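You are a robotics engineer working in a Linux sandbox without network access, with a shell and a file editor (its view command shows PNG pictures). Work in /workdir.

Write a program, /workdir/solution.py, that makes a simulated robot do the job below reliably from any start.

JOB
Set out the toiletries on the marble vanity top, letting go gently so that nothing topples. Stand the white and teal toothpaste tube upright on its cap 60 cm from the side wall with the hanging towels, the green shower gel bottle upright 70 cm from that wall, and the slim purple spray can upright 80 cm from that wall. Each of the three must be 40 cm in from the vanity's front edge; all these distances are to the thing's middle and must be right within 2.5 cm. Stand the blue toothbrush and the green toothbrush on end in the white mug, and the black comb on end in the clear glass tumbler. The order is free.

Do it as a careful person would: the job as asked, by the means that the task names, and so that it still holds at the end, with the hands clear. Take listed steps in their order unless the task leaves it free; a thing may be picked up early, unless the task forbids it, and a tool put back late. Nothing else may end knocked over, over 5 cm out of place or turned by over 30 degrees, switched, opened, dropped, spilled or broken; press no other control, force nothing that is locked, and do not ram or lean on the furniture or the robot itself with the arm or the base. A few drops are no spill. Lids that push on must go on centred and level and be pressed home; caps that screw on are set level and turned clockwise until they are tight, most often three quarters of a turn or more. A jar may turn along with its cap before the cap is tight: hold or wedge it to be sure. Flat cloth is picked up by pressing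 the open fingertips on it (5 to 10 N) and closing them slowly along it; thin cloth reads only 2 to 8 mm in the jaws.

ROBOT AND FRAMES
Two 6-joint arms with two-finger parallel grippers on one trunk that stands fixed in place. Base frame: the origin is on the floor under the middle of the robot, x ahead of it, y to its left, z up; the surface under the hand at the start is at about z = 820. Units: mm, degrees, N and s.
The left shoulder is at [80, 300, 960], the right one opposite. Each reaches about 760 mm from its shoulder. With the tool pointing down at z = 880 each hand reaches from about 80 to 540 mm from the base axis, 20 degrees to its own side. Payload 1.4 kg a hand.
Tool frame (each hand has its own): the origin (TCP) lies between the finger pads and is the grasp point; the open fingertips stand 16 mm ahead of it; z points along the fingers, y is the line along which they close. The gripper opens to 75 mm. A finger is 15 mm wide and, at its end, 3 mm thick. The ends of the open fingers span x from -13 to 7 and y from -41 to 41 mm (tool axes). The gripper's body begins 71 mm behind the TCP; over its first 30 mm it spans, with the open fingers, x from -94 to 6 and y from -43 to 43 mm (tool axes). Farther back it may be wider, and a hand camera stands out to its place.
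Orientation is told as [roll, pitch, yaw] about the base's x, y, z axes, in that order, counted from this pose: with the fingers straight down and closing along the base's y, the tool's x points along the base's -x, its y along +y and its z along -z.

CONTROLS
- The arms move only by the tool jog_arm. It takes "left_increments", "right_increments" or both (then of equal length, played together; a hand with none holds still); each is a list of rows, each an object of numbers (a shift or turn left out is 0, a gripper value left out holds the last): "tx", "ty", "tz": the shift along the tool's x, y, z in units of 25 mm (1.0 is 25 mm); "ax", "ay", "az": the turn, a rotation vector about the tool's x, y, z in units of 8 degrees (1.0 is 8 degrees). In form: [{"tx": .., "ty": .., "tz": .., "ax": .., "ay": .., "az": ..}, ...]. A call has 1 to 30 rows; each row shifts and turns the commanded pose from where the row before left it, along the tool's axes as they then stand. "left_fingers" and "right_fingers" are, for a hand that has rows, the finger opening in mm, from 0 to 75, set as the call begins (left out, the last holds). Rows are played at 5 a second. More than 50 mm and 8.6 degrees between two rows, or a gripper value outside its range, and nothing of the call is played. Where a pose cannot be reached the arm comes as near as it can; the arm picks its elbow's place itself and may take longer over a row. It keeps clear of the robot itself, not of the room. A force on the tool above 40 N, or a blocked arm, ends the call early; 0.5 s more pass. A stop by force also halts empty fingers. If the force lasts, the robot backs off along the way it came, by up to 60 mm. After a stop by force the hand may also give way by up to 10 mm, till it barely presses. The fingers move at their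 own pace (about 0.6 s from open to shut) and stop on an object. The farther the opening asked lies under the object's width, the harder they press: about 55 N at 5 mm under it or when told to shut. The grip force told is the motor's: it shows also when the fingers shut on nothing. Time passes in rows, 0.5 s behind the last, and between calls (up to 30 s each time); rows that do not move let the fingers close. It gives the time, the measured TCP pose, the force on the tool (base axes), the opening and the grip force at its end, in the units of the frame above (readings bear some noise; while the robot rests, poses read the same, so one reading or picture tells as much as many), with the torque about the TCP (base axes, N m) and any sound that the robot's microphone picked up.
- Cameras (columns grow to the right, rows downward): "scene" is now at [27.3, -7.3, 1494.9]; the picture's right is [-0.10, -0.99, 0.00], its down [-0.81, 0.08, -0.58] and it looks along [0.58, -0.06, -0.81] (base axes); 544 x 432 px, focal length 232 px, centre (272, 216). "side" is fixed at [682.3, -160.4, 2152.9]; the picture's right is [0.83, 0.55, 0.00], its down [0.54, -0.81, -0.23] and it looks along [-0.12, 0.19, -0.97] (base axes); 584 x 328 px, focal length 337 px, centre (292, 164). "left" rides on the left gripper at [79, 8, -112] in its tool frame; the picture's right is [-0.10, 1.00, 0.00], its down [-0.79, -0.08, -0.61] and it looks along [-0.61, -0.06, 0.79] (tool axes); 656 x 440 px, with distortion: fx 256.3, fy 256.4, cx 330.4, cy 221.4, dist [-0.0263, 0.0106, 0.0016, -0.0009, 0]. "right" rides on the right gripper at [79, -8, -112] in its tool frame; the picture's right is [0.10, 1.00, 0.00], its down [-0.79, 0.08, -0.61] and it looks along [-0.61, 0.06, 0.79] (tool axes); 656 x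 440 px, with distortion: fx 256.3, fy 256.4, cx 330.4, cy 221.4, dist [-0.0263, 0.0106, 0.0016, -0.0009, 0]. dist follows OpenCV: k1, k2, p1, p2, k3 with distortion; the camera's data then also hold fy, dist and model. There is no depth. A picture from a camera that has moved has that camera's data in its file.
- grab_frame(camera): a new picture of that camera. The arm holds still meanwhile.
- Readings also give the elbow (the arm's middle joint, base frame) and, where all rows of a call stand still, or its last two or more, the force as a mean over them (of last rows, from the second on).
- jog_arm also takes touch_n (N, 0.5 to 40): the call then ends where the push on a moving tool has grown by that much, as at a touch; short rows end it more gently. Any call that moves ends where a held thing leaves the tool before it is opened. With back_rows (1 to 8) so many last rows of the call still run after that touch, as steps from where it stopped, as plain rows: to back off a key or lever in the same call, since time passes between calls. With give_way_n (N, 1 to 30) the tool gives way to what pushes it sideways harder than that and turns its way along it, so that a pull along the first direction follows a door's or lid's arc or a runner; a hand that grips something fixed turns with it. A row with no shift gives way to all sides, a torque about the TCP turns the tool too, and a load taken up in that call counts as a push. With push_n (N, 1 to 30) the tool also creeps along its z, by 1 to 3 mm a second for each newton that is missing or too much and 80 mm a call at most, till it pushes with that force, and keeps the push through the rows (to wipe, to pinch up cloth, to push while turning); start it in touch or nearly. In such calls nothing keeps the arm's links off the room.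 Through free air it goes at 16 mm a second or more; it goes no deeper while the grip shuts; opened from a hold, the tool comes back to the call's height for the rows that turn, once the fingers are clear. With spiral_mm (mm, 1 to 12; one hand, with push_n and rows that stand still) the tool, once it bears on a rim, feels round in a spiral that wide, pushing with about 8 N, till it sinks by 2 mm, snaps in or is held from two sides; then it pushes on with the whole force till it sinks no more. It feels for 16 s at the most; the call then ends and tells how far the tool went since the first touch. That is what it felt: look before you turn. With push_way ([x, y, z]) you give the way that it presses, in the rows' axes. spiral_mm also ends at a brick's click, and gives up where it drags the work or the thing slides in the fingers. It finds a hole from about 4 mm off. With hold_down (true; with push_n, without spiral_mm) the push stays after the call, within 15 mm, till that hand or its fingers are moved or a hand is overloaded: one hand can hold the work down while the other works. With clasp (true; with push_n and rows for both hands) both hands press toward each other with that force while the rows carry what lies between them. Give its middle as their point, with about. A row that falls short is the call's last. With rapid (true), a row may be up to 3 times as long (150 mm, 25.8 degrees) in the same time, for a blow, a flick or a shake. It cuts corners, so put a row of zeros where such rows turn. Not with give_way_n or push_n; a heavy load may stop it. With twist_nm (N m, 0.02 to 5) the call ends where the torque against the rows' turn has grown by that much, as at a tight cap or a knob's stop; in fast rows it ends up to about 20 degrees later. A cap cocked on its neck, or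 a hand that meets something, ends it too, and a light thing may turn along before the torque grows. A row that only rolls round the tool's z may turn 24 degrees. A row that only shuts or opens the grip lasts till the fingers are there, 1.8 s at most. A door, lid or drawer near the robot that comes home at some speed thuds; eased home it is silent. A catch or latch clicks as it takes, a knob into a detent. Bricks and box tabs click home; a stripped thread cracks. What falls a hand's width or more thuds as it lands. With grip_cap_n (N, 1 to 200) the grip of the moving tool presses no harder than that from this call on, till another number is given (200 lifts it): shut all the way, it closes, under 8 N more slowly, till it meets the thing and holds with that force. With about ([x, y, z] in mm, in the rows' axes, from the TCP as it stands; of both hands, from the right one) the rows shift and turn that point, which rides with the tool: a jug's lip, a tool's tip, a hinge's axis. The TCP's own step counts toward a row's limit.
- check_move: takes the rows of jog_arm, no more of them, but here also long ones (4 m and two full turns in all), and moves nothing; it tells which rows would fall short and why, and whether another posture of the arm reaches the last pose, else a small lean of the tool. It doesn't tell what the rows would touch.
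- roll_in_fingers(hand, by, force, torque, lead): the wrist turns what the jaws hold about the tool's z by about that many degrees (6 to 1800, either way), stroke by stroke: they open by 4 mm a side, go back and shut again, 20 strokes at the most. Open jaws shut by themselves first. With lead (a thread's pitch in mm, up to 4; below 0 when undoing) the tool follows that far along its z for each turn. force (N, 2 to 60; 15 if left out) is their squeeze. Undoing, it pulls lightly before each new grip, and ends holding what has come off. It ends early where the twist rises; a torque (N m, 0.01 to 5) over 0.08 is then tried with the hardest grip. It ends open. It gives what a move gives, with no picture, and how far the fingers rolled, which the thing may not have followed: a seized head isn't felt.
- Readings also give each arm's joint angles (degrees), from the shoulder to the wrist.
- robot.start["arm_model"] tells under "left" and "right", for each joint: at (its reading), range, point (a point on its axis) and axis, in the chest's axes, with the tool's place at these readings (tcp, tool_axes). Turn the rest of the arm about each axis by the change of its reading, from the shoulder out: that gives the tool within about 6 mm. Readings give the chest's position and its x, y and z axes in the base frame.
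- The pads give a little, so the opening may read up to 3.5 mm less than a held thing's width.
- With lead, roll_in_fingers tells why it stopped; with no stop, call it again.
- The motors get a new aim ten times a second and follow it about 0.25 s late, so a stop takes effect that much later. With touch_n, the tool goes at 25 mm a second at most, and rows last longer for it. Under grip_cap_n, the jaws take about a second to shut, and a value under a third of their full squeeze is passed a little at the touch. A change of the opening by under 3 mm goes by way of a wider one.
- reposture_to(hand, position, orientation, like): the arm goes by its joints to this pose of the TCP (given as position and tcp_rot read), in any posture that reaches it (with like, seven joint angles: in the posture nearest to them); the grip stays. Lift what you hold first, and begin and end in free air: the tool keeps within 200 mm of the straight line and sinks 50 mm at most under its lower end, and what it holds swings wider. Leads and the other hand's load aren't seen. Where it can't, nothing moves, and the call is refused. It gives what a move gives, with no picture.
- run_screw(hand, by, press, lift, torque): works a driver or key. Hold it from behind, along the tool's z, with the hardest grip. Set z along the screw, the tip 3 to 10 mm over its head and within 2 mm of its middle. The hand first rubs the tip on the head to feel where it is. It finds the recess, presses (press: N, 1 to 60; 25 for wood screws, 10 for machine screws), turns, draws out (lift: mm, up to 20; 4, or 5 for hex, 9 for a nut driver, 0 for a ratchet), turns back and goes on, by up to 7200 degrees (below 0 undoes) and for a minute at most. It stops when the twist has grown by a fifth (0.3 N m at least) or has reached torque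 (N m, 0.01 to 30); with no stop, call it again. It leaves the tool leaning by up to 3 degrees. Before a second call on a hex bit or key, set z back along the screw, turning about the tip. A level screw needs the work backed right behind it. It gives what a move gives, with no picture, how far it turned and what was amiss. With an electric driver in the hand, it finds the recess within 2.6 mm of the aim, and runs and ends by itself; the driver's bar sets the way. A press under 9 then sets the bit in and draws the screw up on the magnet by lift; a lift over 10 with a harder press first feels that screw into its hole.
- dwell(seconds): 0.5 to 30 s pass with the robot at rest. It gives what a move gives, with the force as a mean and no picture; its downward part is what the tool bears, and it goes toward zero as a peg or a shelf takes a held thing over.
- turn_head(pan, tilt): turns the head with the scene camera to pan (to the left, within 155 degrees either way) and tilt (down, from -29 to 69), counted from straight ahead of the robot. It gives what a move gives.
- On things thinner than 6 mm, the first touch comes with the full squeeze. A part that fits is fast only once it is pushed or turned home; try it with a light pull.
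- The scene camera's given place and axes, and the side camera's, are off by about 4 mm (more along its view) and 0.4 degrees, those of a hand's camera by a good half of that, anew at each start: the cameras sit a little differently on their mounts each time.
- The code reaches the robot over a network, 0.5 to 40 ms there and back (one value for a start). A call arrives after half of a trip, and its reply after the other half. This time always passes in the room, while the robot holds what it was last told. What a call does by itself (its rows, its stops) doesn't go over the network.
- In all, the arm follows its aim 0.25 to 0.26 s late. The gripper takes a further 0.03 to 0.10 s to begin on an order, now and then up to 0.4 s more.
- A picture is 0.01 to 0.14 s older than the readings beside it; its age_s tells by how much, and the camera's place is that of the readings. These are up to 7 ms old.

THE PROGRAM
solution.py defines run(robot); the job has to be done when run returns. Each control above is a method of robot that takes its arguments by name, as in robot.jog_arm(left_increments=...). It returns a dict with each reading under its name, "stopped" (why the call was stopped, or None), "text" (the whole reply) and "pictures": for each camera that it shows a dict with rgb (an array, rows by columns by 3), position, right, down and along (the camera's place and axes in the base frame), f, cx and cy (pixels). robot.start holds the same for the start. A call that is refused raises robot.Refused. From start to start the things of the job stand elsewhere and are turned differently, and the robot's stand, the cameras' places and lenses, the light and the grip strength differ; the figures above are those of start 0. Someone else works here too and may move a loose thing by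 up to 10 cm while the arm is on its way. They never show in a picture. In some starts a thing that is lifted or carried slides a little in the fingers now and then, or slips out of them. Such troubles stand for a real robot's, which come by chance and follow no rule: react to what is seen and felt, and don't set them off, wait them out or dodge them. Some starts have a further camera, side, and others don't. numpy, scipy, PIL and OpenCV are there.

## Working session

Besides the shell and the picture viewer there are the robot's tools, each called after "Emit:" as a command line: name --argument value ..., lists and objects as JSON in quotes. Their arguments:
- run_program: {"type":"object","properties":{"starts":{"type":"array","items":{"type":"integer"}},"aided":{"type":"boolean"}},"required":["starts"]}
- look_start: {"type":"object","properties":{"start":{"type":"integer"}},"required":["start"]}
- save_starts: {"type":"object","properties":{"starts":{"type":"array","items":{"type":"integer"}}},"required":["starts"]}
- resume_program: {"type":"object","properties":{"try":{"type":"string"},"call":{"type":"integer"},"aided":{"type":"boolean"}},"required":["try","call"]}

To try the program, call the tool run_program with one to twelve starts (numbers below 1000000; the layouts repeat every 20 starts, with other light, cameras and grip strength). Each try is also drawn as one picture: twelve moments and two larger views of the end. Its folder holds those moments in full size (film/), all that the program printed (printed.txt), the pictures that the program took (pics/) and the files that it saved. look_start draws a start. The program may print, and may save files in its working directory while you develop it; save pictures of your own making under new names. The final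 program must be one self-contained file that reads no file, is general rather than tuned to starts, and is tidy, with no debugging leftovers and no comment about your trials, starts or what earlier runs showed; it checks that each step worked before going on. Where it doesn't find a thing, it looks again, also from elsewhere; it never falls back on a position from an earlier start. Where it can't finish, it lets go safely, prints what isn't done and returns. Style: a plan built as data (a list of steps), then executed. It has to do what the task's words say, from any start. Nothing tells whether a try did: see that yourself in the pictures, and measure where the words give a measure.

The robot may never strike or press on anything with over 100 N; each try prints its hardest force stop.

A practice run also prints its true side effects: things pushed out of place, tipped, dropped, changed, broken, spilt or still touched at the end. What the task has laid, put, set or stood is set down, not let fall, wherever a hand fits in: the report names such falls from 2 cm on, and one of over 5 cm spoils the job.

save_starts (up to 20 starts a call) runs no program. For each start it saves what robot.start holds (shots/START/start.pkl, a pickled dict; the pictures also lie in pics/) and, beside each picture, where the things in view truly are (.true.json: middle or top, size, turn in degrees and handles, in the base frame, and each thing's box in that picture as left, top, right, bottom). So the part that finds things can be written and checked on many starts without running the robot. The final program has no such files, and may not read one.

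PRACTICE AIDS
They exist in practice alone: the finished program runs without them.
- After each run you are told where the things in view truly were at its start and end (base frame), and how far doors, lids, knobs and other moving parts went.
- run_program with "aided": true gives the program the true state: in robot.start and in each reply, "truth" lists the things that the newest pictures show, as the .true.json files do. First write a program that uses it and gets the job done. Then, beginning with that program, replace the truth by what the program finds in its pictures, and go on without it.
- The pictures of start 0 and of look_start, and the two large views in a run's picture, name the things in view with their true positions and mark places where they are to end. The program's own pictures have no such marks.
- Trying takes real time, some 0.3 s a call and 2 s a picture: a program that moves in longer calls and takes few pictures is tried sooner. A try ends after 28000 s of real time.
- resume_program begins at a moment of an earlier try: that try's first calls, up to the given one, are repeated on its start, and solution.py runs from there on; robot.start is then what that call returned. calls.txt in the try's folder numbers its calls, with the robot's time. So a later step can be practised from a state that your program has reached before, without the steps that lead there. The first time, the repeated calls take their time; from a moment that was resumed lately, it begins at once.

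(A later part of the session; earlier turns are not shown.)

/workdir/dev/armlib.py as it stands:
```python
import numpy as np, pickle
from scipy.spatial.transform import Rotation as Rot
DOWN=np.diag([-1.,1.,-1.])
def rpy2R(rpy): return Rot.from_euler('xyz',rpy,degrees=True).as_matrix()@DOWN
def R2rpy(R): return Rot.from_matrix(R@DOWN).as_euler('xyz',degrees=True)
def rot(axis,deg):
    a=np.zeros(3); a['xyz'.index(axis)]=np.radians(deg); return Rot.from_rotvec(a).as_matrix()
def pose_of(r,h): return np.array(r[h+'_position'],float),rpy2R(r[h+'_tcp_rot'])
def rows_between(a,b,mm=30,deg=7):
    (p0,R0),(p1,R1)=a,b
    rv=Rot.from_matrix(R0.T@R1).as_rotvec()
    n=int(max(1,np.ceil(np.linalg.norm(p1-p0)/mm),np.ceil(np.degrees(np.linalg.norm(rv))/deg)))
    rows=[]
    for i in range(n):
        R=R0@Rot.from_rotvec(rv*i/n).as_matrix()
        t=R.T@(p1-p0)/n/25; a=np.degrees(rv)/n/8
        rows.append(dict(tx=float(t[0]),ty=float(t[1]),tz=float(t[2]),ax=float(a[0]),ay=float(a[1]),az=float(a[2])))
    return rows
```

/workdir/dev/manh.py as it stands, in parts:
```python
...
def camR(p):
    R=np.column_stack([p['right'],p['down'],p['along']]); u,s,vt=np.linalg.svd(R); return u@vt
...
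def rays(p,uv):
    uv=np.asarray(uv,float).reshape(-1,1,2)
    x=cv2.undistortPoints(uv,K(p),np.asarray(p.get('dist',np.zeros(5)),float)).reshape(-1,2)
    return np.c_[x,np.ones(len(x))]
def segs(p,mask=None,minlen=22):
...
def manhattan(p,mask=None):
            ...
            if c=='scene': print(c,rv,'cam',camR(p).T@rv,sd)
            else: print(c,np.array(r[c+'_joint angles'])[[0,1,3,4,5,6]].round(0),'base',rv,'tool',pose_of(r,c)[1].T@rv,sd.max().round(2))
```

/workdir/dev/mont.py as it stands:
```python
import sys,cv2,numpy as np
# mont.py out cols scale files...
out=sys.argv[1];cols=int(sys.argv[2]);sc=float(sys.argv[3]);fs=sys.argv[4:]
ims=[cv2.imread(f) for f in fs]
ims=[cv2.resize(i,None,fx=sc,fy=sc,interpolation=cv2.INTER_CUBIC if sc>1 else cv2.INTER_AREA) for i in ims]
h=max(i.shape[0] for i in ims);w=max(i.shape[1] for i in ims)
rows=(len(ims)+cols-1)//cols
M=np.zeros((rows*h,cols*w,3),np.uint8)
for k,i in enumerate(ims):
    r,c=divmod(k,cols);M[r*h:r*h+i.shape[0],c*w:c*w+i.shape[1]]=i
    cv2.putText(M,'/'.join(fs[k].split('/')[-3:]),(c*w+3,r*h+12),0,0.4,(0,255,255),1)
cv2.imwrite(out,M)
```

```bash
cd /workdir; python3 - <<'E'
import pickle
st,log=pickle.load(open('runs/003_start0/log.pkl','rb'))
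c,r=log[10]; print(list(r), r['text'])
E
cat >> dev/armlib.py <<'E'
L1,L2,FORE=264.0,252.24,np.degrees(np.arctan2(60,245))
def ik(h,p,R):
    s=1 if h=='left' else -1
    w=p-R@np.array([44.,0,166.3])-np.array([60,300*s,960.])
    az=np.arctan2(w[1],w[0]); Rl=rot('z',-np.degrees(az))@R; z=Rl[:,2]
    pitch=np.arctan2(-z[2],z[0]); yaw=np.arcsin(z[1])
    r=np.hypot(w[0],w[1])-20-74*np.cos(pitch); hh=w[2]+74*np.sin(pitch); d=np.hypot(r,hh)
    inner=np.arccos(np.clip((L1**2+L2**2-d*d)/(2*L1*L2),-1,1))
    q2=90-np.degrees(np.arctan2(hh,r)+np.arccos(np.clip((L1**2+d*d-L2**2)/(2*L1*d),-1,1)))
    q3=180-np.degrees(inner)+FORE
    q4=np.degrees(pitch)+90-q2-q3
    M=(rot('y',np.degrees(pitch))@rot('z',np.degrees(yaw))@rot('y',-90)@DOWN).T@Rl
    roll=np.degrees(np.arctan2(M[1,0],M[0,0]))
    return np.array([-s*np.degrees(az),q2,q3,q4,90+s*np.degrees(yaw),-s*roll])
CAM={'left':(np.array([79,8,-112.]),None),'right':(np.array([79,-8,-112.]),None)}
def cam_mount(start,h):
    p,R=pose_of(start,h); c=start['pictures'][h]
    Rc=np.column_stack([c['right'],c['down'],c['along']]); u,s,vt=np.linalg.svd(Rc)
    return R.T@(c['position']-p),R.T@u@vt
def tool_from_pic(start,h,c):
    t,M=cam_mount(start,h); Rc=np.column_stack([c['right'],c['down'],c['along']]); u,s,vt=np.linalg.svd(Rc); R=u@vt@M.T
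    return c['position']-R@t,R
E
python3 - <<'E'
import re
s=open('/workdir/dev/manh.py').read()
s=s.replace("np.array(r[c+'_joint angles'])[[0,1,3,4,5,6]].round(0)","ik(c,*tool_from_pic(st,c,p)).round(0)").replace("pose_of(r,c)[1].T@rv","tool_from_pic(st,c,p)[1].T@rv")
open('/workdir/dev/manh.py','w').write(s)
E
python3 dev/manh.py runs/003_start0 | grep -v scene; python3 dev/manh.py runs/003_start4 | grep left; grep "450, .150, 1130) .*10 40\|250, 1080) 0 55 40" runs/003_start0/printed.txt
```

```text
['stopped', 'text', 'taken', 'truth', 'pictures'] taken
runs/003_start0
left [ -9. -22. 108.  65.  85.  -8.] base [ 2.31 -0.48  0.63] tool [-2.32 -0.47  0.59] 0.08
left [ -1. -23. 108.  50.  89.  -1.] base [ 2.05 -0.94  1.1 ] tool [-2.23 -0.93  0.68] 0.11
left [ 0. -2. 88. 49. 90.  0.] base [ 1.92 -0.78  1.36] tool [-2.32 -0.78  0.4 ] 0.12
left [ 0. 13. 73. 40. 90.  0.] base [ 1.55 -0.64  1.21] tool [-1.88 -0.64  0.57] 0.09
left [ 0. 34. 50. 25. 90.  0.] base [ 0.86 -0.32  1.7 ] tool [-1.89 -0.32  0.21] 0.07
left [ 0. 50. 38.  7. 90.  0.] base [ 0.09 -0.01  2.28] tool [-2.28 -0.02 -0.1 ] 0.06
left [ -0.   8. 101. -14.  90.   0.] base [ 0.17 -0.42  2.09] tool [-2.1  -0.42 -0.03] 0.04
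left [  0. -17. 120.  -3.  90.   0.] base [ 0.37 -0.82  2.09] tool [-2.12 -0.82  0.03] 0.04
left [19. -1. 90. 31. 90. -0.] base [ 1.61 -1.05  1.89] tool [-2.57 -0.45  0.68] 0.1
left [32. 12. 69. 49. 88. -2.] base [ 1.79 -1.75  1.46] tool [-2.7  -0.43  0.97] 0.09
left [ 30.   8.  72.  58. 119.  28.] base [ 1.93 -1.77  0.58] tool [-1.49 -2.06  0.86] 0.08
left [ -9.   2.  78.  57.  61. -27.] base [ 2.16 -0.35  1.02] tool [-2.1   0.77  0.91] 0.1
left [ 16.  -4.  90.  59.  98. -27.] base [ 2.2  -1.52  0.85] tool [-2.72  0.32  0.59] 0.09
left [ 20.  -7.  97.  58. 101. -63.] base [ 2.21 -1.66  0.98] tool [-2.05  2.04  0.45] 0.05
left [10. -4. 89. 60. 96.  8.] base [ 2.31 -1.28 -0.28] tool [-1.75 -1.26  1.55] 0.1
left [ 5. -6. 93. 58. 93. 43.] base [ 2.44 -1.15  0.73] tool [-1.13 -2.43  0.79] 0.05
left [  2. -12. 101.  56.  91.  81.] base [ 2.35 -0.99  0.63] tool [ 0.55 -2.43  0.82] 0.09
left [ -9. -22. 108.  64.  86.  -7.] base [ 2.43 -0.53  0.53] tool [-2.37 -0.53  0.77] 0.09
left [  0. -20. 124.  71.  90.   0.] base [ 2.71 -0.91 -0.42] tool [-2.65 -0.91  0.7 ] 0.12
left [ -0. -38. 134.  61.  90.  -0.] base [ 2.57 -1.19  0.4 ] tool [-2.53 -1.18  0.63] 0.09
right [ -9. -23. 109.  64.  85.  -8.] base [ 0.77 -0.72 -3.09] tool [ 0.83 -0.74  3.07] 0.05
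right [ -1. -24. 109.  50.  89.  -1.] base [ 1.44 -0.82 -3.3 ] tool [ 1.3  -0.82  3.35] 0.11
right [-0. -3. 89. 49. 90. -0.] base [ 1.46 -0.67 -3.18] tool [ 1.21 -0.67  3.29] 0.09
right [-0. 13. 73. 40. 90. -0.] base [ 1.78 -0.42 -1.74] tool [ 0.37 -0.42  2.46] 0.09
right [-0. 34. 51. 25. 90. -0.] base [ 2.79 -0.23 -2.14] tool [ 1.04 -0.23  3.35] 0.07
right [-0. 50. 36.  8. 90.  0.] base [ 3.23 -0.15 -1.15] tool [ 0.85 -0.15  3.32] 0.05
right [ -0.   8. 101. -14.  90.   0.] base [ 3.18 -0.35 -1.06] tool [ 0.75 -0.34  3.27] 0.06
right [  0. -18. 120.  -3.  90.   0.] base [ 3.09 -0.75 -1.56] tool [ 1.01 -0.75  3.31] 0.07
right [19. -1. 90. 30. 90. -0.] base [ 1.84  0.09 -2.98] tool [ 1.73 -0.52  3.  ] 0.08
right [32. 12. 69. 48. 88. -2.] base [ 0.98  0.27 -3.01] tool [ 1.72 -0.33  2.65] 0.06
right [ 30.   8.  72.  58. 119.  28.] base [ 1.63 -1.7  -2.7 ] tool [ 0.85 -1.43  3.17] 0.09
right [ -9.   2.  78.  57.  61. -27.] base [ 1.23  0.87 -2.79] tool [1.17 0.14 2.94] 0.08
right [ 4. -6. 93. 58. 92. 43.] base [ 0.87 -0.55 -3.17] tool [ 0.5  -1.15  3.08] 0.14
right [  2. -11. 101.  56.  91.  81.] base [ 0.59 -0.77 -2.95] tool [-0.54 -1.3   2.77] 0.05
right [10. -4. 90. 60. 95.  8.] base [ 0.86 -0.88 -3.49] tool [ 1.29 -0.9   3.34] 0.1
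right [ 16.  -4.  91.  59.  98. -27.] base [ 0.87 -0.94 -3.18] tool [ 1.44 -0.04  3.11] 0.06
right [ 20.  -8.  98.  57. 101. -63.] base [ 0.83 -0.97 -3.15] tool [1.16 0.9  3.06] 0.11
right [ -8. -22. 108.  64.  86.  -8.] base [ 0.55 -0.78 -2.98] tool [ 1.04 -0.74  2.85] 0.06
right [ -1. -20. 124.  70.  90.  -1.] base [-0.84 -0.99 -3.12] tool [ 1.15 -0.99  3.02] 0.06
right [ -1. -38. 135.  61.  90.  -1.] base [ 0.2  -0.88 -3.25] tool [ 1.07 -0.87  3.08] 0.07
left [ -9. -22. 109.  64.  86.  -8.] base [ 0.78 -0.18 -1.08] tool [-0.15 -0.17  1.32] 0.06
left [ -0. -23. 109.  51.  90.  -0.] base [ 1.23 -0.31 -0.99] tool [-0.19 -0.31  1.57] 0.13
left [-0. -2. 88. 49. 90. -0.] base [ 1.26 -0.37 -0.35] tool [-0.65 -0.37  1.14] 0.1
left [-0. 12. 74. 39. 90. -0.] base [ 1.34 -0.12 -0.36] tool [-0.5  -0.12  1.3 ] 0.09
left [-0. 34. 51. 25. 90.  0.] base [ 1.27  0.14 -0.59] tool [0.11 0.13 1.4 ] 0.12
left [-0. 49. 40.  6. 90. -0.] base [1.16 0.31 0.03] tool [-0.13  0.3   1.16] 0.07
left [  0.   9. 101. -14.  90.   0.] base [1.15 0.11 0.35] tool [-0.46  0.11  1.11] 0.05
left [ -0. -17. 120.  -3.  90.  -0.] base [ 1.2  -0.16  0.07] tool [-0.26 -0.16  1.17] 0.05
left [19. -1. 90. 31. 90. -0.] base [ 1.59 -0.76 -0.83] tool [-0.15 -0.18  1.93] 0.1
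left [32. 11. 69. 49. 88. -1.] base [ 1.74 -1.23 -1.05] tool [-0.53 -0.03  2.31] 0.09
left [ 30.   8.  71.  58. 119.  28.] base [ 1.79 -0.43 -1.12] tool [-0.23 -0.71  2.02] 0.11
left [ -9.   2.  79.  57.  61. -27.] base [ 0.72 -0.41 -0.71] tool [0.02 0.   1.09] 0.13
left [ 16.  -4.  90.  59.  99. -27.] base [ 0.93  0.05 -1.06] tool [-0.07  0.14  1.41] 0.09
left [ 20.  -8.  97.  57. 101. -63.] base [ 1.35 -0.31 -0.9 ] tool [-0.41  0.53  1.51] 0.05
left [10. -4. 89. 60. 96.  8.] base [ 1.34 -0.44 -1.69] tool [-0.13 -0.45  2.15] 0.12
left [ 5. -6. 93. 59. 93. 43.] base [ 1.36 -0.37 -1.  ] tool [-0.2  -0.64  1.59] 0.07
left [  2. -12. 101.  56.  91.  81.] base [ 1.62 -0.55 -1.13] tool [ 0.41 -0.78  1.85] 0.1
left [ -9. -22. 108.  64.  85.  -7.] base [ 0.92 -0.28 -1.28] tool [-0.14 -0.27  1.57] 0.06
left [ -0. -20. 124.  70.  90.  -0.] base [ 0.49 -0.24 -1.44] tool [-0.34 -0.23  1.48] 0.11
left [ -0. -38. 134.  61.  90.  -0.] base [ 0.93 -0.49 -1.14] tool [-0.42 -0.49  1.41] 0.08
left (400, 250, 1080) 0 55 40 [ 1.8 -1.4  2.1] [16.0, -4.1, 0.0, 90.5, 59.2, 98.5, -27.0]
right (450, -150, 1130) -10 40 0 [-1.9  1.9  0.1] [29.9, 7.5, 0.0, 72.1, 57.6, 118.7, 27.9]
right (400, -250, 1080) 0 55 40 [ 3.8 -1.1  0.5] [4.0, -6.1, 0.0, 92.9, 57.9, 91.8, 43.1]
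```

```bash
cd /workdir; cat > dev/edges0.py <<'E'
from manh import *
from scipy.optimize import least_squares
np.set_printoptions(suppress=True,precision=2,linewidth=200)
def fkq(h,q):
    s=1 if h=='left' else -1
    R=rot('z',-s*q[0]); p=np.array([60,300*s,960.])+R@[20,0,0]
    R=R@rot('y',q[1]); p=p+R@[0,0,264.]
    R=R@rot('y',q[2]-90); p=p+R@[245,0,60.]@np.eye(3) if False else p+R@rot('y',90)@rot('y',-FORE)@[0,0,L2]
    R=R@rot('y',q[3]); p=p+R@[74,0,0]
    R=R@rot('z',s*(q[4]-90))@rot('y',-90)@DOWN@rot('z',-s*q[5])
    return p+R@[44,0,166.3],R
if __name__=='__main__':
  for run in sys.argv[1:]:
    st,log=pickle.load(open(run+'/log.pkl','rb'))
    top=[t for t in st['truth'] if t['name']=='vanity top'][0]['top']
    Xf=top[0]-480;Yl=top[1]+470
    print(run,Xf,Yl)
    for c,r in log[:8]:
        p=r['pictures'][c]; D,sd=manhattan(p); L,ln,n=segs(p); R=D@camR(p); nb=n@R.T; out=[]
        for l,le,m in zip(L,ln,nb):
            a=np.abs(m).argmin()
            if abs(m[a])>0.01 or a==2 or le<35: continue
            d=R@rays(p,(l[:2]+l[2:])/2+0.0)[0]
            if d[2]>-.2: continue
            P=p['position']+d*(820-p['position'][2])/d[2]
            if Xf-15<P[0]<Xf+730 and Yl-1700<P[1]<Yl+30: out.append(('xy'[1-a],int(round(P[1-a]-(Xf,Yl)[1-a])),int(le)))
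        print(sorted(out))
    c,r=log[20];p=r['pictures'][c];T=tool_from_pic(st,c,p);print(T[0],fkq(c,ik(c,*T))[0],np.abs(T[1]-fkq(c,ik(c,*T))[1]).max())
E
cd dev; python3 edges0.py ../runs/003_start{0,4,12}
```

```text
../runs/003_start0 400.0 950.0
[('x', 5, 97), ('x', 6, 277), ('x', 269, 58), ('x', 294, 42), ('x', 404, 63), ('y', -1549, 80)]
[('x', 9, 112), ('x', 9, 266), ('x', 397, 96), ('x', 412, 94), ('y', -1480, 38)]
[('x', 6, 301), ('x', 118, 60), ('x', 273, 49), ('x', 294, 40)]
[('x', 7, 217), ('x', 385, 60), ('y', -2, 58)]
[('x', 0, 51), ('x', 10, 118), ('x', 11, 337), ('x', 277, 63), ('x', 387, 80), ('y', -1553, 55), ('y', -6, 37)]
[('x', 5, 78), ('x', 6, 303), ('x', 386, 58), ('x', 403, 67), ('y', -1548, 36)]
[('x', 3, 103), ('x', 3, 265), ('x', 264, 56), ('x', 391, 45), ('x', 406, 41), ('y', -1474, 42)]
[('x', 8, 116), ('x', 8, 267), ('x', 298, 54), ('x', 390, 89), ('x', 406, 69), ('y', -8, 68)]
[ 403.37  248.58 1082.71] [ 403.37  248.58 1082.71] 6.661338147750939e-16
../runs/003_start4 350.0 1000.0
[('x', 0, 133), ('x', 0, 257), ('x', 40, 52), ('x', 382, 71)]
[('x', -2, 157), ('x', -2, 229), ('x', 369, 111), ('x', 382, 75), ('y', 14, 55)]
[('x', 0, 267)]
[('x', 4, 138), ('x', 113, 50), ('x', 285, 67), ('x', 365, 113), ('x', 376, 123)]
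[('x', 114, 55), ('x', 365, 72), ('y', -1553, 53), ('y', -1461, 42), ('y', -254, 35)]
[('x', -1, 38), ('x', 0, 46), ('x', 0, 265), ('x', 261, 39), ('x', 368, 88), ('x', 381, 74), ('y', -1547, 42), ('y', -1546, 39)]
[('x', -4, 154), ('x', -3, 159), ('x', 372, 93), ('x', 385, 88), ('y', -1466, 35), ('y', -1, 42)]
[('x', 1, 172), ('x', 2, 243), ('x', 265, 46), ('x', 369, 69), ('x', 383, 89), ('x', 598, 74)]
[ 404.46  248.81 1082.12] [ 404.46  248.81 1082.12] 7.216449660063518e-16
../runs/003_start12 350.0 1000.0
[('x', -10, 72), ('x', -9, 52), ('x', -1, 387), ('x', 376, 87), ('x', 391, 72)]
[('x', 1, 393), ('x', 292, 69), ('x', 380, 85), ('x', 394, 98), ('x', 611, 64)]
[('x', 2, 266), ('x', 116, 38), ('x', 291, 56)]
[('x', -3, 148), ('x', 364, 105), ('x', 375, 95), ('x', 599, 45), ('y', -2, 35)]
[('x', 41, 61), ('x', 110, 35), ('x', 263, 56), ('x', 285, 57), ('x', 361, 62), ('x', 374, 67), ('x', 598, 67)]
[('x', -1, 403), ('x', 264, 52), ('x', 290, 43), ('x', 373, 56), ('x', 389, 79)]
[('x', 0, 376), ('x', 291, 56), ('x', 384, 83), ('x', 398, 62), ('y', -1560, 37)]
[('x', -1, 402), ('x', 373, 81), ('x', 387, 65), ('y', -5, 44)]
[ 405.16  249.18 1080.57] [ 405.16  249.18 1080.57] 6.661338147750939e-16
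```

```bash
cd /workdir/dev; cat > calib0.py <<'E'
from edges0 import *
def torques(h,q):
    # gravity levers (m) of links about joints 2,3,4
    a2=np.radians(q[1]); a3=np.radians(q[1]+q[2]-FORE); a4=np.radians(q[1]+q[2]+q[3]-90)
    c=np.sin(np.radians(q[4]))
    l1=.264*np.sin(a2); l2=.252*np.sin(a3); l3=np.cos(a4)*(.074+.08*c)
    return l1,l2,l3
def load(run):
    st,log=pickle.load(open(run+'/log.pkl','rb')); out={}
    for h in ('left','right'):
        mx=np.percentile([r['pictures'][c]['rgb'].mean(2) for c,r in log if c==h],85,axis=0)
        M=cv2.dilate((mx<85).astype(np.uint8),np.ones((13,13)))>0
        out[h]=[]
        for c,r in log:
            if c!=h: continue
            p=r['pictures'][c]; D,sd=manhattan(p,M); T=tool_from_pic(st,c,p)
            out[h].append(dict(p=p,D=D,T=T,q=ik(h,*T),seg=segs(p,M),truth=r['truth']))
    return st,out
if __name__=='__main__':
  for run in sys.argv[1:]:
    st,data=load(run)
    top=[t for t in st['truth'] if t['name']=='vanity top'][0]['top']; Xf=top[0]-480;Yl=top[1]+470
    for h in ('left','right'):
        t,Mo=cam_mount(st,h)
        def pose(x,d):
            l=torques(h,d['q']); dq=np.array([x[0],x[4]*l[0],x[5]*l[1],x[1]+x[6]*l[2],x[2],x[3]])
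            return fkq(h,d['q']+dq)
        def res(x): return np.concatenate([Rot.from_matrix(pose(x,d)[1]@Rot.from_rotvec(x[7:10],degrees=True).as_matrix()@(d['D']@d['T'][1]).T).as_rotvec(degrees=True) for d in data[h]]+[x[7:10]*.5])
        s=least_squares(res,np.zeros(10),loss='soft_l1',f_scale=.2); print(run,h,s.x,'rms',np.sqrt((s.fun[:-3].reshape(-1,3)**2).mean(0)))
        if run==sys.argv[1]:
          for d in data[h]:
            P,R=pose(s.x,d); C=P+R@t; Rc=d['D']@camR(d['p']); L,ln,n=d['seg']; out=[]
            for l,le,m in zip(L,ln,n@Rc.T):
                a=np.abs(m).argmin()
                if abs(m[a])>0.012 or a==2 or le<45: continue
                v=Rc@rays(d['p'],(l[:2]+l[2:])/2)[0]
                if v[2]>-.1: continue
                Q=C+v*(820-C[2])/v[2]; o=Q[1-a]-(Xf,Yl)[1-a]
                if (a==1 and (abs(o)<20 or 560<o<800)) or (a==0 and (abs(o)<40 or abs(o+1550)<40)): out.append(('xy'[1-a],int(round(o)),int(le)))
            if out: print((P-d['T'][0]).round(0),C.round(0),sorted(out))
E
python3 calib0.py ../runs/003_start{0,4,12}
```

```text
../runs/003_start0 left [ 0.9  -2.36  3.03  0.02  2.64  6.31  0.94  0.1   0.05 -0.  ] rms [0.23 0.1  0.3 ]
[ 4.  6. -4.] [ 176.  338. 1104.] [('x', -14, 46), ('x', -14, 51), ('x', -14, 59), ('x', -14, 69), ('x', -14, 176), ('x', -11, 47), ('x', -11, 50), ('x', -11, 50), ('x', -11, 113), ('x', -11, 124), ('x', 0, 117), ('x', 0, 152), ('x', 1, 389), ('x', 612, 90), ('x', 637, 48), ('x', 738, 104), ('y', -14, 73), ('y', -12, 50)]
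[ 4.  4. -3.] [ 219.  309. 1101.] [('x', 579, 102), ('x', 643, 63), ('x', 746, 94), ('x', 751, 51), ('x', 763, 45), ('y', -10, 86)]
[ 4.  3. -4.] [ 317.  303. 1117.] [('x', 738, 49), ('x', 739, 106), ('y', -10, 66)]
[ 5.  1. -5.] [ 416.  302. 1115.] [('x', 738, 124), ('x', 741, 105)]
[ 5. -1. -8.] [ 549.  299. 1091.] [('x', 743, 45), ('x', 743, 66)]
[ 4.  0. -4.] [ 357.  200. 1112.] [('x', 730, 126), ('x', 731, 64), ('x', 765, 55)]
[ 5. -2. -5.] [ 345.  132. 1135.] [('x', 6, 103), ('x', 739, 111), ('x', 771, 102)]
[ 4. -1. -2.] [ 318.  129. 1134.] [('x', 740, 68), ('x', 741, 51), ('x', 747, 45), ('x', 779, 61), ('y', -19, 106)]
[ 6.  3. -6.] [ 340.  374. 1137.] [('x', 4, 71), ('x', 740, 164), ('x', 772, 73), ('x', 777, 79), ('y', -1531, 99)]
[ 5.  2. -3.] [ 295.  304. 1139.] [('x', 5, 45), ('x', 5, 76), ('x', 5, 106), ('x', 6, 69), ('x', 747, 92), ('x', 747, 131), ('x', 781, 55), ('y', -1539, 112)]
[ 4.  2. -1.] [ 332.  327. 1168.] [('x', -13, 251), ('x', 7, 77), ('x', 8, 52), ('x', 749, 141), ('x', 780, 58)]
[ 5.  2. -4.] [ 274.  256. 1120.] [('x', 739, 70), ('x', 747, 58), ('x', 754, 46), ('y', -22, 97)]
[ 5.  3. -5.] [ 288.  203. 1124.] [('x', 2, 46), ('x', 2, 80), ('x', 2, 147), ('x', 634, 47), ('x', 740, 55), ('x', 741, 62), ('x', 782, 50), ('y', -15, 160)]
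[ 5.  3. -6.] [ 323.  171. 1150.] [('x', 2, 75), ('x', 2, 110), ('x', 738, 107), ('x', 770, 95), ('y', -24, 78)]
[ 4.  5. -4.] [ 182.  337. 1103.] [('x', -14, 60), ('x', -14, 81), ('x', -14, 147), ('x', -14, 176), ('x', -11, 71), ('x', -11, 74), ('x', -11, 83), ('x', -11, 164), ('x', 0, 54), ('x', 0, 245), ('x', 1, 358), ('x', 573, 53), ('x', 606, 97), ('x', 638, 55), ('x', 737, 104)]
[ 3.  6. -6.] [ 133.  308. 1062.] [('x', -6, 126), ('x', -6, 202), ('x', -6, 214), ('x', 700, 93), ('x', 744, 100), ('y', -18, 61)]
[ 4.  6. -5.] [ 106.  309. 1030.] [('x', -4, 246), ('x', -4, 259), ('x', -3, 127), ('x', 635, 51), ('x', 741, 84), ('y', -9, 80)]
../runs/003_start0 right [ 0.31 -1.44  1.43  3.3   1.99  3.1   1.85 -0.07 -0.08  0.  ] rms [0.24 0.11 0.3 ]
[ 3. -1. -2.] [ 174. -332. 1103.] [('x', -11, 45), ('x', -11, 57), ('x', -11, 58), ('x', -11, 68), ('x', -11, 111), ('x', -8, 52), ('x', -8, 55), ('x', -8, 60), ('x', -8, 62), ('x', 4, 121), ('x', 4, 126), ('x', 4, 260), ('x', 633, 70), ('x', 734, 51), ('y', -1554, 61)]
[ 2. -0. -1.] [ 215. -304. 1102.] [('x', 575, 132), ('x', 605, 72), ('x', 606, 81), ('x', 681, 46), ('y', -1559, 59)]
[ 3.  1. -2.] [ 314. -302. 1119.] [('x', 674, 107), ('x', 696, 51), ('x', 749, 50), ('y', -1569, 45), ('y', -1556, 56), ('y', -1552, 52)]
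[ 3.  1. -3.] [ 412. -301. 1118.] [('x', 641, 55), ('x', 657, 91), ('y', -1543, 56)]
[ 2.  1. -2.] [ 354. -197. 1115.] [('x', 657, 46), ('x', 672, 58), ('x', 755, 78), ('y', -1550, 93)]
[ 2.  2. -2.] [ 341. -129. 1137.] [('x', -11, 81), ('x', 8, 118), ('x', 638, 126), ('x', 669, 50), ('x', 685, 61), ('y', -24, 174), ('y', 17, 64)]
[ 4.  2. -1.] [ 316. -125. 1138.] [('x', 763, 107)]
[ 2. -0. -3.] [ 335. -368. 1141.] [('x', 633, 61), ('x', 664, 61), ('y', -34, 144), ('y', 23, 116)]
[ 5. -0. -1.] [ 292. -201. 1133.] [('x', -3, 67), ('x', -1, 45), ('x', 4, 46), ('x', 660, 49), ('x', 681, 51), ('x', 772, 59), ('y', -1548, 76)]
[ 5. -2. -1.] [ 327. -171. 1159.] [('x', -15, 173), ('x', 7, 61), ('x', 7, 124), ('x', 647, 78), ('x', 661, 74), ('x', 677, 64), ('y', -1549, 137)]
[ 3.  1. -2.] [ 273. -251. 1122.] [('x', 640, 63), ('x', 697, 90), ('x', 745, 73), ('y', -1555, 69)]
[ 2.  1. -2.] [ 289. -302. 1134.] [('x', 5, 74), ('x', 5, 106), ('x', 6, 122), ('y', -18, 170), ('y', 34, 116)]
[ 0. -1. -2.] [ 326. -329. 1163.] [('x', -16, 244), ('x', 6, 118), ('x', 643, 58), ('x', 657, 106), ('x', 674, 64), ('x', 712, 49)]
[ 3. -1. -2.] [ 181. -332. 1106.] [('x', -11, 78), ('x', -10, 67), ('x', -10, 74), ('x', -8, 78), ('x', 3, 257), ('x', 4, 262)]
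[ 3. -1. -3.] [ 135. -305. 1063.] [('x', -2, 78), ('x', -2, 88), ('x', -2, 210), ('y', -1554, 50), ('y', -1531, 117)]
[ 3. -1. -2.] [ 105. -303. 1031.] [('x', -1, 77), ('x', -1, 127), ('x', -1, 250), ('y', -1527, 104)]
../runs/003_start4 left [ 0.36 -1.69  0.89 -1.25  1.94  7.    0.4   0.37 -0.21  0.  ] rms [0.26 0.16 0.26]
../runs/003_start4 right [-0.61  0.74 -0.87  5.3   1.63  8.85  4.33  0.    0.   -0.  ] rms [0.21 0.23 0.36]
../runs/003_start12 left [ 0.27 -0.45  1.22  3.97  3.22 16.22  0.78 -0.21  0.04  0.  ] rms [0.19 0.28 0.39]
../runs/003_start12 right [ 0.74  0.17  2.84  2.67  2.03  2.7   2.65 -0.19 -0.17 -0.  ] rms [0.24 0.15 0.26]
```

```bash
cd /workdir; cat dev/armlib.py > solution.py; cat >> solution.py <<'E'
def run(robot):
    log=[];out=open('log.txt','w')
    cmd={h:pose_of(robot.start,h) for h in ('left','right')}
    last={}
    def go(h,p,yaw,phi,roll=0,f=None):
        R=rot('z',yaw)@rot('y',phi-90)@DOWN@rot('z',roll)
        tgt=(np.array(p,float),R)
        rows=rows_between(cmd[h],tgt)
        for i in range(0,len(rows),30):
            r=robot.jog_arm(**{h+'_increments':rows[i:i+30]},**({} if f is None else {h+'_fingers':f}))
        cmd[h]=tgt
        bad=[k for k in r if 'reach' in k]
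        if bad or r['stopped']:
            print(h,p,yaw,phi,roll,r['stopped'],[r[k] for k in bad],file=out); cmd[h]=pose_of(r,h)
        last['r']=r
    def snap(c):
        r=robot.grab_frame(camera=c); log.append((c,r,last['r'])); return r
    for h,s in (('left',1),('right',-1)):
        p=cmd[h][0]; go(h,[p[0]-30,p[1],980],0,80)
    for h,s in (('left',1),('right',-1)):
        go(h,[330,s*330,1050],0,60)
        go(h,[230,s*350,1060],s*15,60)
    robot.turn_head(pan=15,tilt=45); snap('scene')
    h='left'
    go(h,[350,250,1150],-20,30)
    for p,yaw,phi,roll in [((330,20,1250),-60,10,0),((330,20,1250),-60,10,50),((330,20,1250),-60,10,100),((330,20,1250),-60,10,-50),((330,20,1250),-60,10,-100),((330,20,1250),-60,10,0),
         ((300,0,1250),-90,0,0),((300,0,1250),-90,0,45),((300,0,1250),-90,0,90),((300,0,1250),-90,0,0),((300,0,1250),-90,0,-45),((300,0,1250),-90,0,-90),((300,0,1250),-90,0,0),((280,40,1330),-100,-30,0),((280,40,1330),-100,-30,70),((280,40,1330),-100,-30,0),((280,40,1330),-100,-30,-70),((330,20,1250),-60,10,0)]:
        go(h,p,yaw,phi,roll); snap('scene'); snap(h)
    go(h,(300,0,1250),-90,0,0,f=0); go(h,(300,0,1250),-90,0,1,f=0); snap('scene'); snap(h)
    go(h,(300,0,1250),-90,0,45,f=35); snap('scene'); snap(h)
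    go(h,[350,250,1150],-20,30,0,f=75)
    go(h,[350,300,1050],0,45,0)
    for p,yaw,phi in [((330,330,960),10,45),((380,330,940),10,35),((480,260,1020),10,45),((500,240,960),10,30),((500,280,960),-30,30),((400,280,1050),0,45)]:
        go(h,p,yaw,phi); snap(h)
    pickle.dump((robot.start,log),open('log.pkl','wb'))
E
```

```text
(no output)
```

Emit:
run_program --starts '[2]' --aided true

```text
start 2: the program ran to its end; ended at 78 s after 84 calls; force stops 0; side effects: none; picture: runs/004_start2/film.png
truly, at the start (base frame, mm): shower gel bottle middle [664.0, 374.0, 908.0], turned 0.0 degrees; vanity top top [880.0, 480.0, 820.0], turned -90.0 degrees; hair spray can middle [642.0, 201.0, 897.0], turned -147.0 degrees; toothpaste tube middle [482.0, 431.0, 902.0], turned 28.0 degrees; toothbrush middle [533.0, 162.0, 828.0], turned -59.0 degrees; mug middle [613.0, 8.0, 867.0], turned 4.0 degrees; toothbrush middle [450.0, 159.0, 828.0], turned -90.0 degrees; comb middle [443.0, -77.0, 822.0], turned 74.0 degrees; tumbler middle [577.0, -228.0, 866.0], turned -43.0 degrees; right vanity drawer middle [516.0, -278.0, 732.0], slid to 0.0 (shut 0.0, open 300.0); left vanity drawer middle [518.0, 710.0, 733.0], slid to 0.0 (shut 0.0, open 220.0); nail brush middle [700.0, 589.0, 837.0], turned -90.0 degrees; middle vanity drawer middle [517.0, 260.0, 733.0], slid to 0.0 (shut 0.0, open 300.0)
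truly, at the end (base frame, mm): shower gel bottle middle [664.0, 374.0, 908.0], turned 0.0 degrees; vanity top top [880.0, 480.0, 820.0], turned -90.0 degrees; hair spray can middle [642.0, 201.0, 897.0], turned -147.0 degrees; toothpaste tube middle [482.0, 431.0, 902.0], turned 28.0 degrees; toothbrush middle [533.0, 162.0, 828.0], turned -59.0 degrees; mug middle [613.0, 8.0, 867.0], turned 4.0 degrees; toothbrush middle [450.0, 159.0, 828.0], turned -90.0 degrees; comb middle [443.0, -77.0, 822.0], turned 74.0 degrees; tumbler middle [577.0, -228.0, 866.0], turned -43.0 degrees; lid middle [642.0, 201.0, 964.0], turned -147.0 degrees; latch bolt middle [210.0, -619.0, 972.0], slid to -0.0 (shut 0.0, open 14.0); shower gel bottle flip lid middle [664.0, 374.0, 1000.0], turned to -0.0 degrees (shut 0.0, open 150.0); middle vanity drawer middle [517.0, 260.0, 733.0], slid to 0.0 (shut 0.0, open 300.0); right vanity drawer middle [516.0, -278.0, 732.0], slid to 0.0 (shut 0.0, open 300.0)
truly, parts that move: right vanity drawer slides from 0 (shut) to 300 (open) mm: 0 at the start, 0 to 0 on the way, 0 at the end; left vanity drawer slides from 0 (shut) to 220 (open) mm: 0 at the start, 0 to 0 on the way, 0 at the end; middle vanity drawer slides from 0 (shut) to 300 (open) mm: 0 at the start, 0 to 0 on the way, 0 at the end; shower gel bottle flip lid turns from 0 (shut) to 150 (open) degrees: -0 at the start, -0 to -0 on the way, -0 at the end; light switch turns from -5 (shut) to 5 (open) degrees: 5 at the start, 5 to 5 on the way, 5 at the end; door lever turns from 0 (shut) to 35 (open) degrees: -0 at the start, -0 to -0 on the way, -0 at the end; latch bolt slides from 0 (shut) to 14 (open) mm: -0 at the start, -0 to -0 on the way, -0 at the end
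```

```bash
cd /workdir; cat runs/004_start2/log.txt | cut -c1-200; python3 dev/mont.py /tmp/m.png 4 0.75 $(ls runs/004_start2/pics/*_scene.png | tail -20); python3 dev/mont.py /tmp/m2.png 2 1.25 $(ls runs/004_start2/pics/*_left.png | tail -6)
```

```text
left (280, 40, 1330) -100 -30 -70 None ['row 7 (row 7: joint 4 at its end (1 is at the shoulder); short by 2.0 mm and 3.0 degrees)']
```

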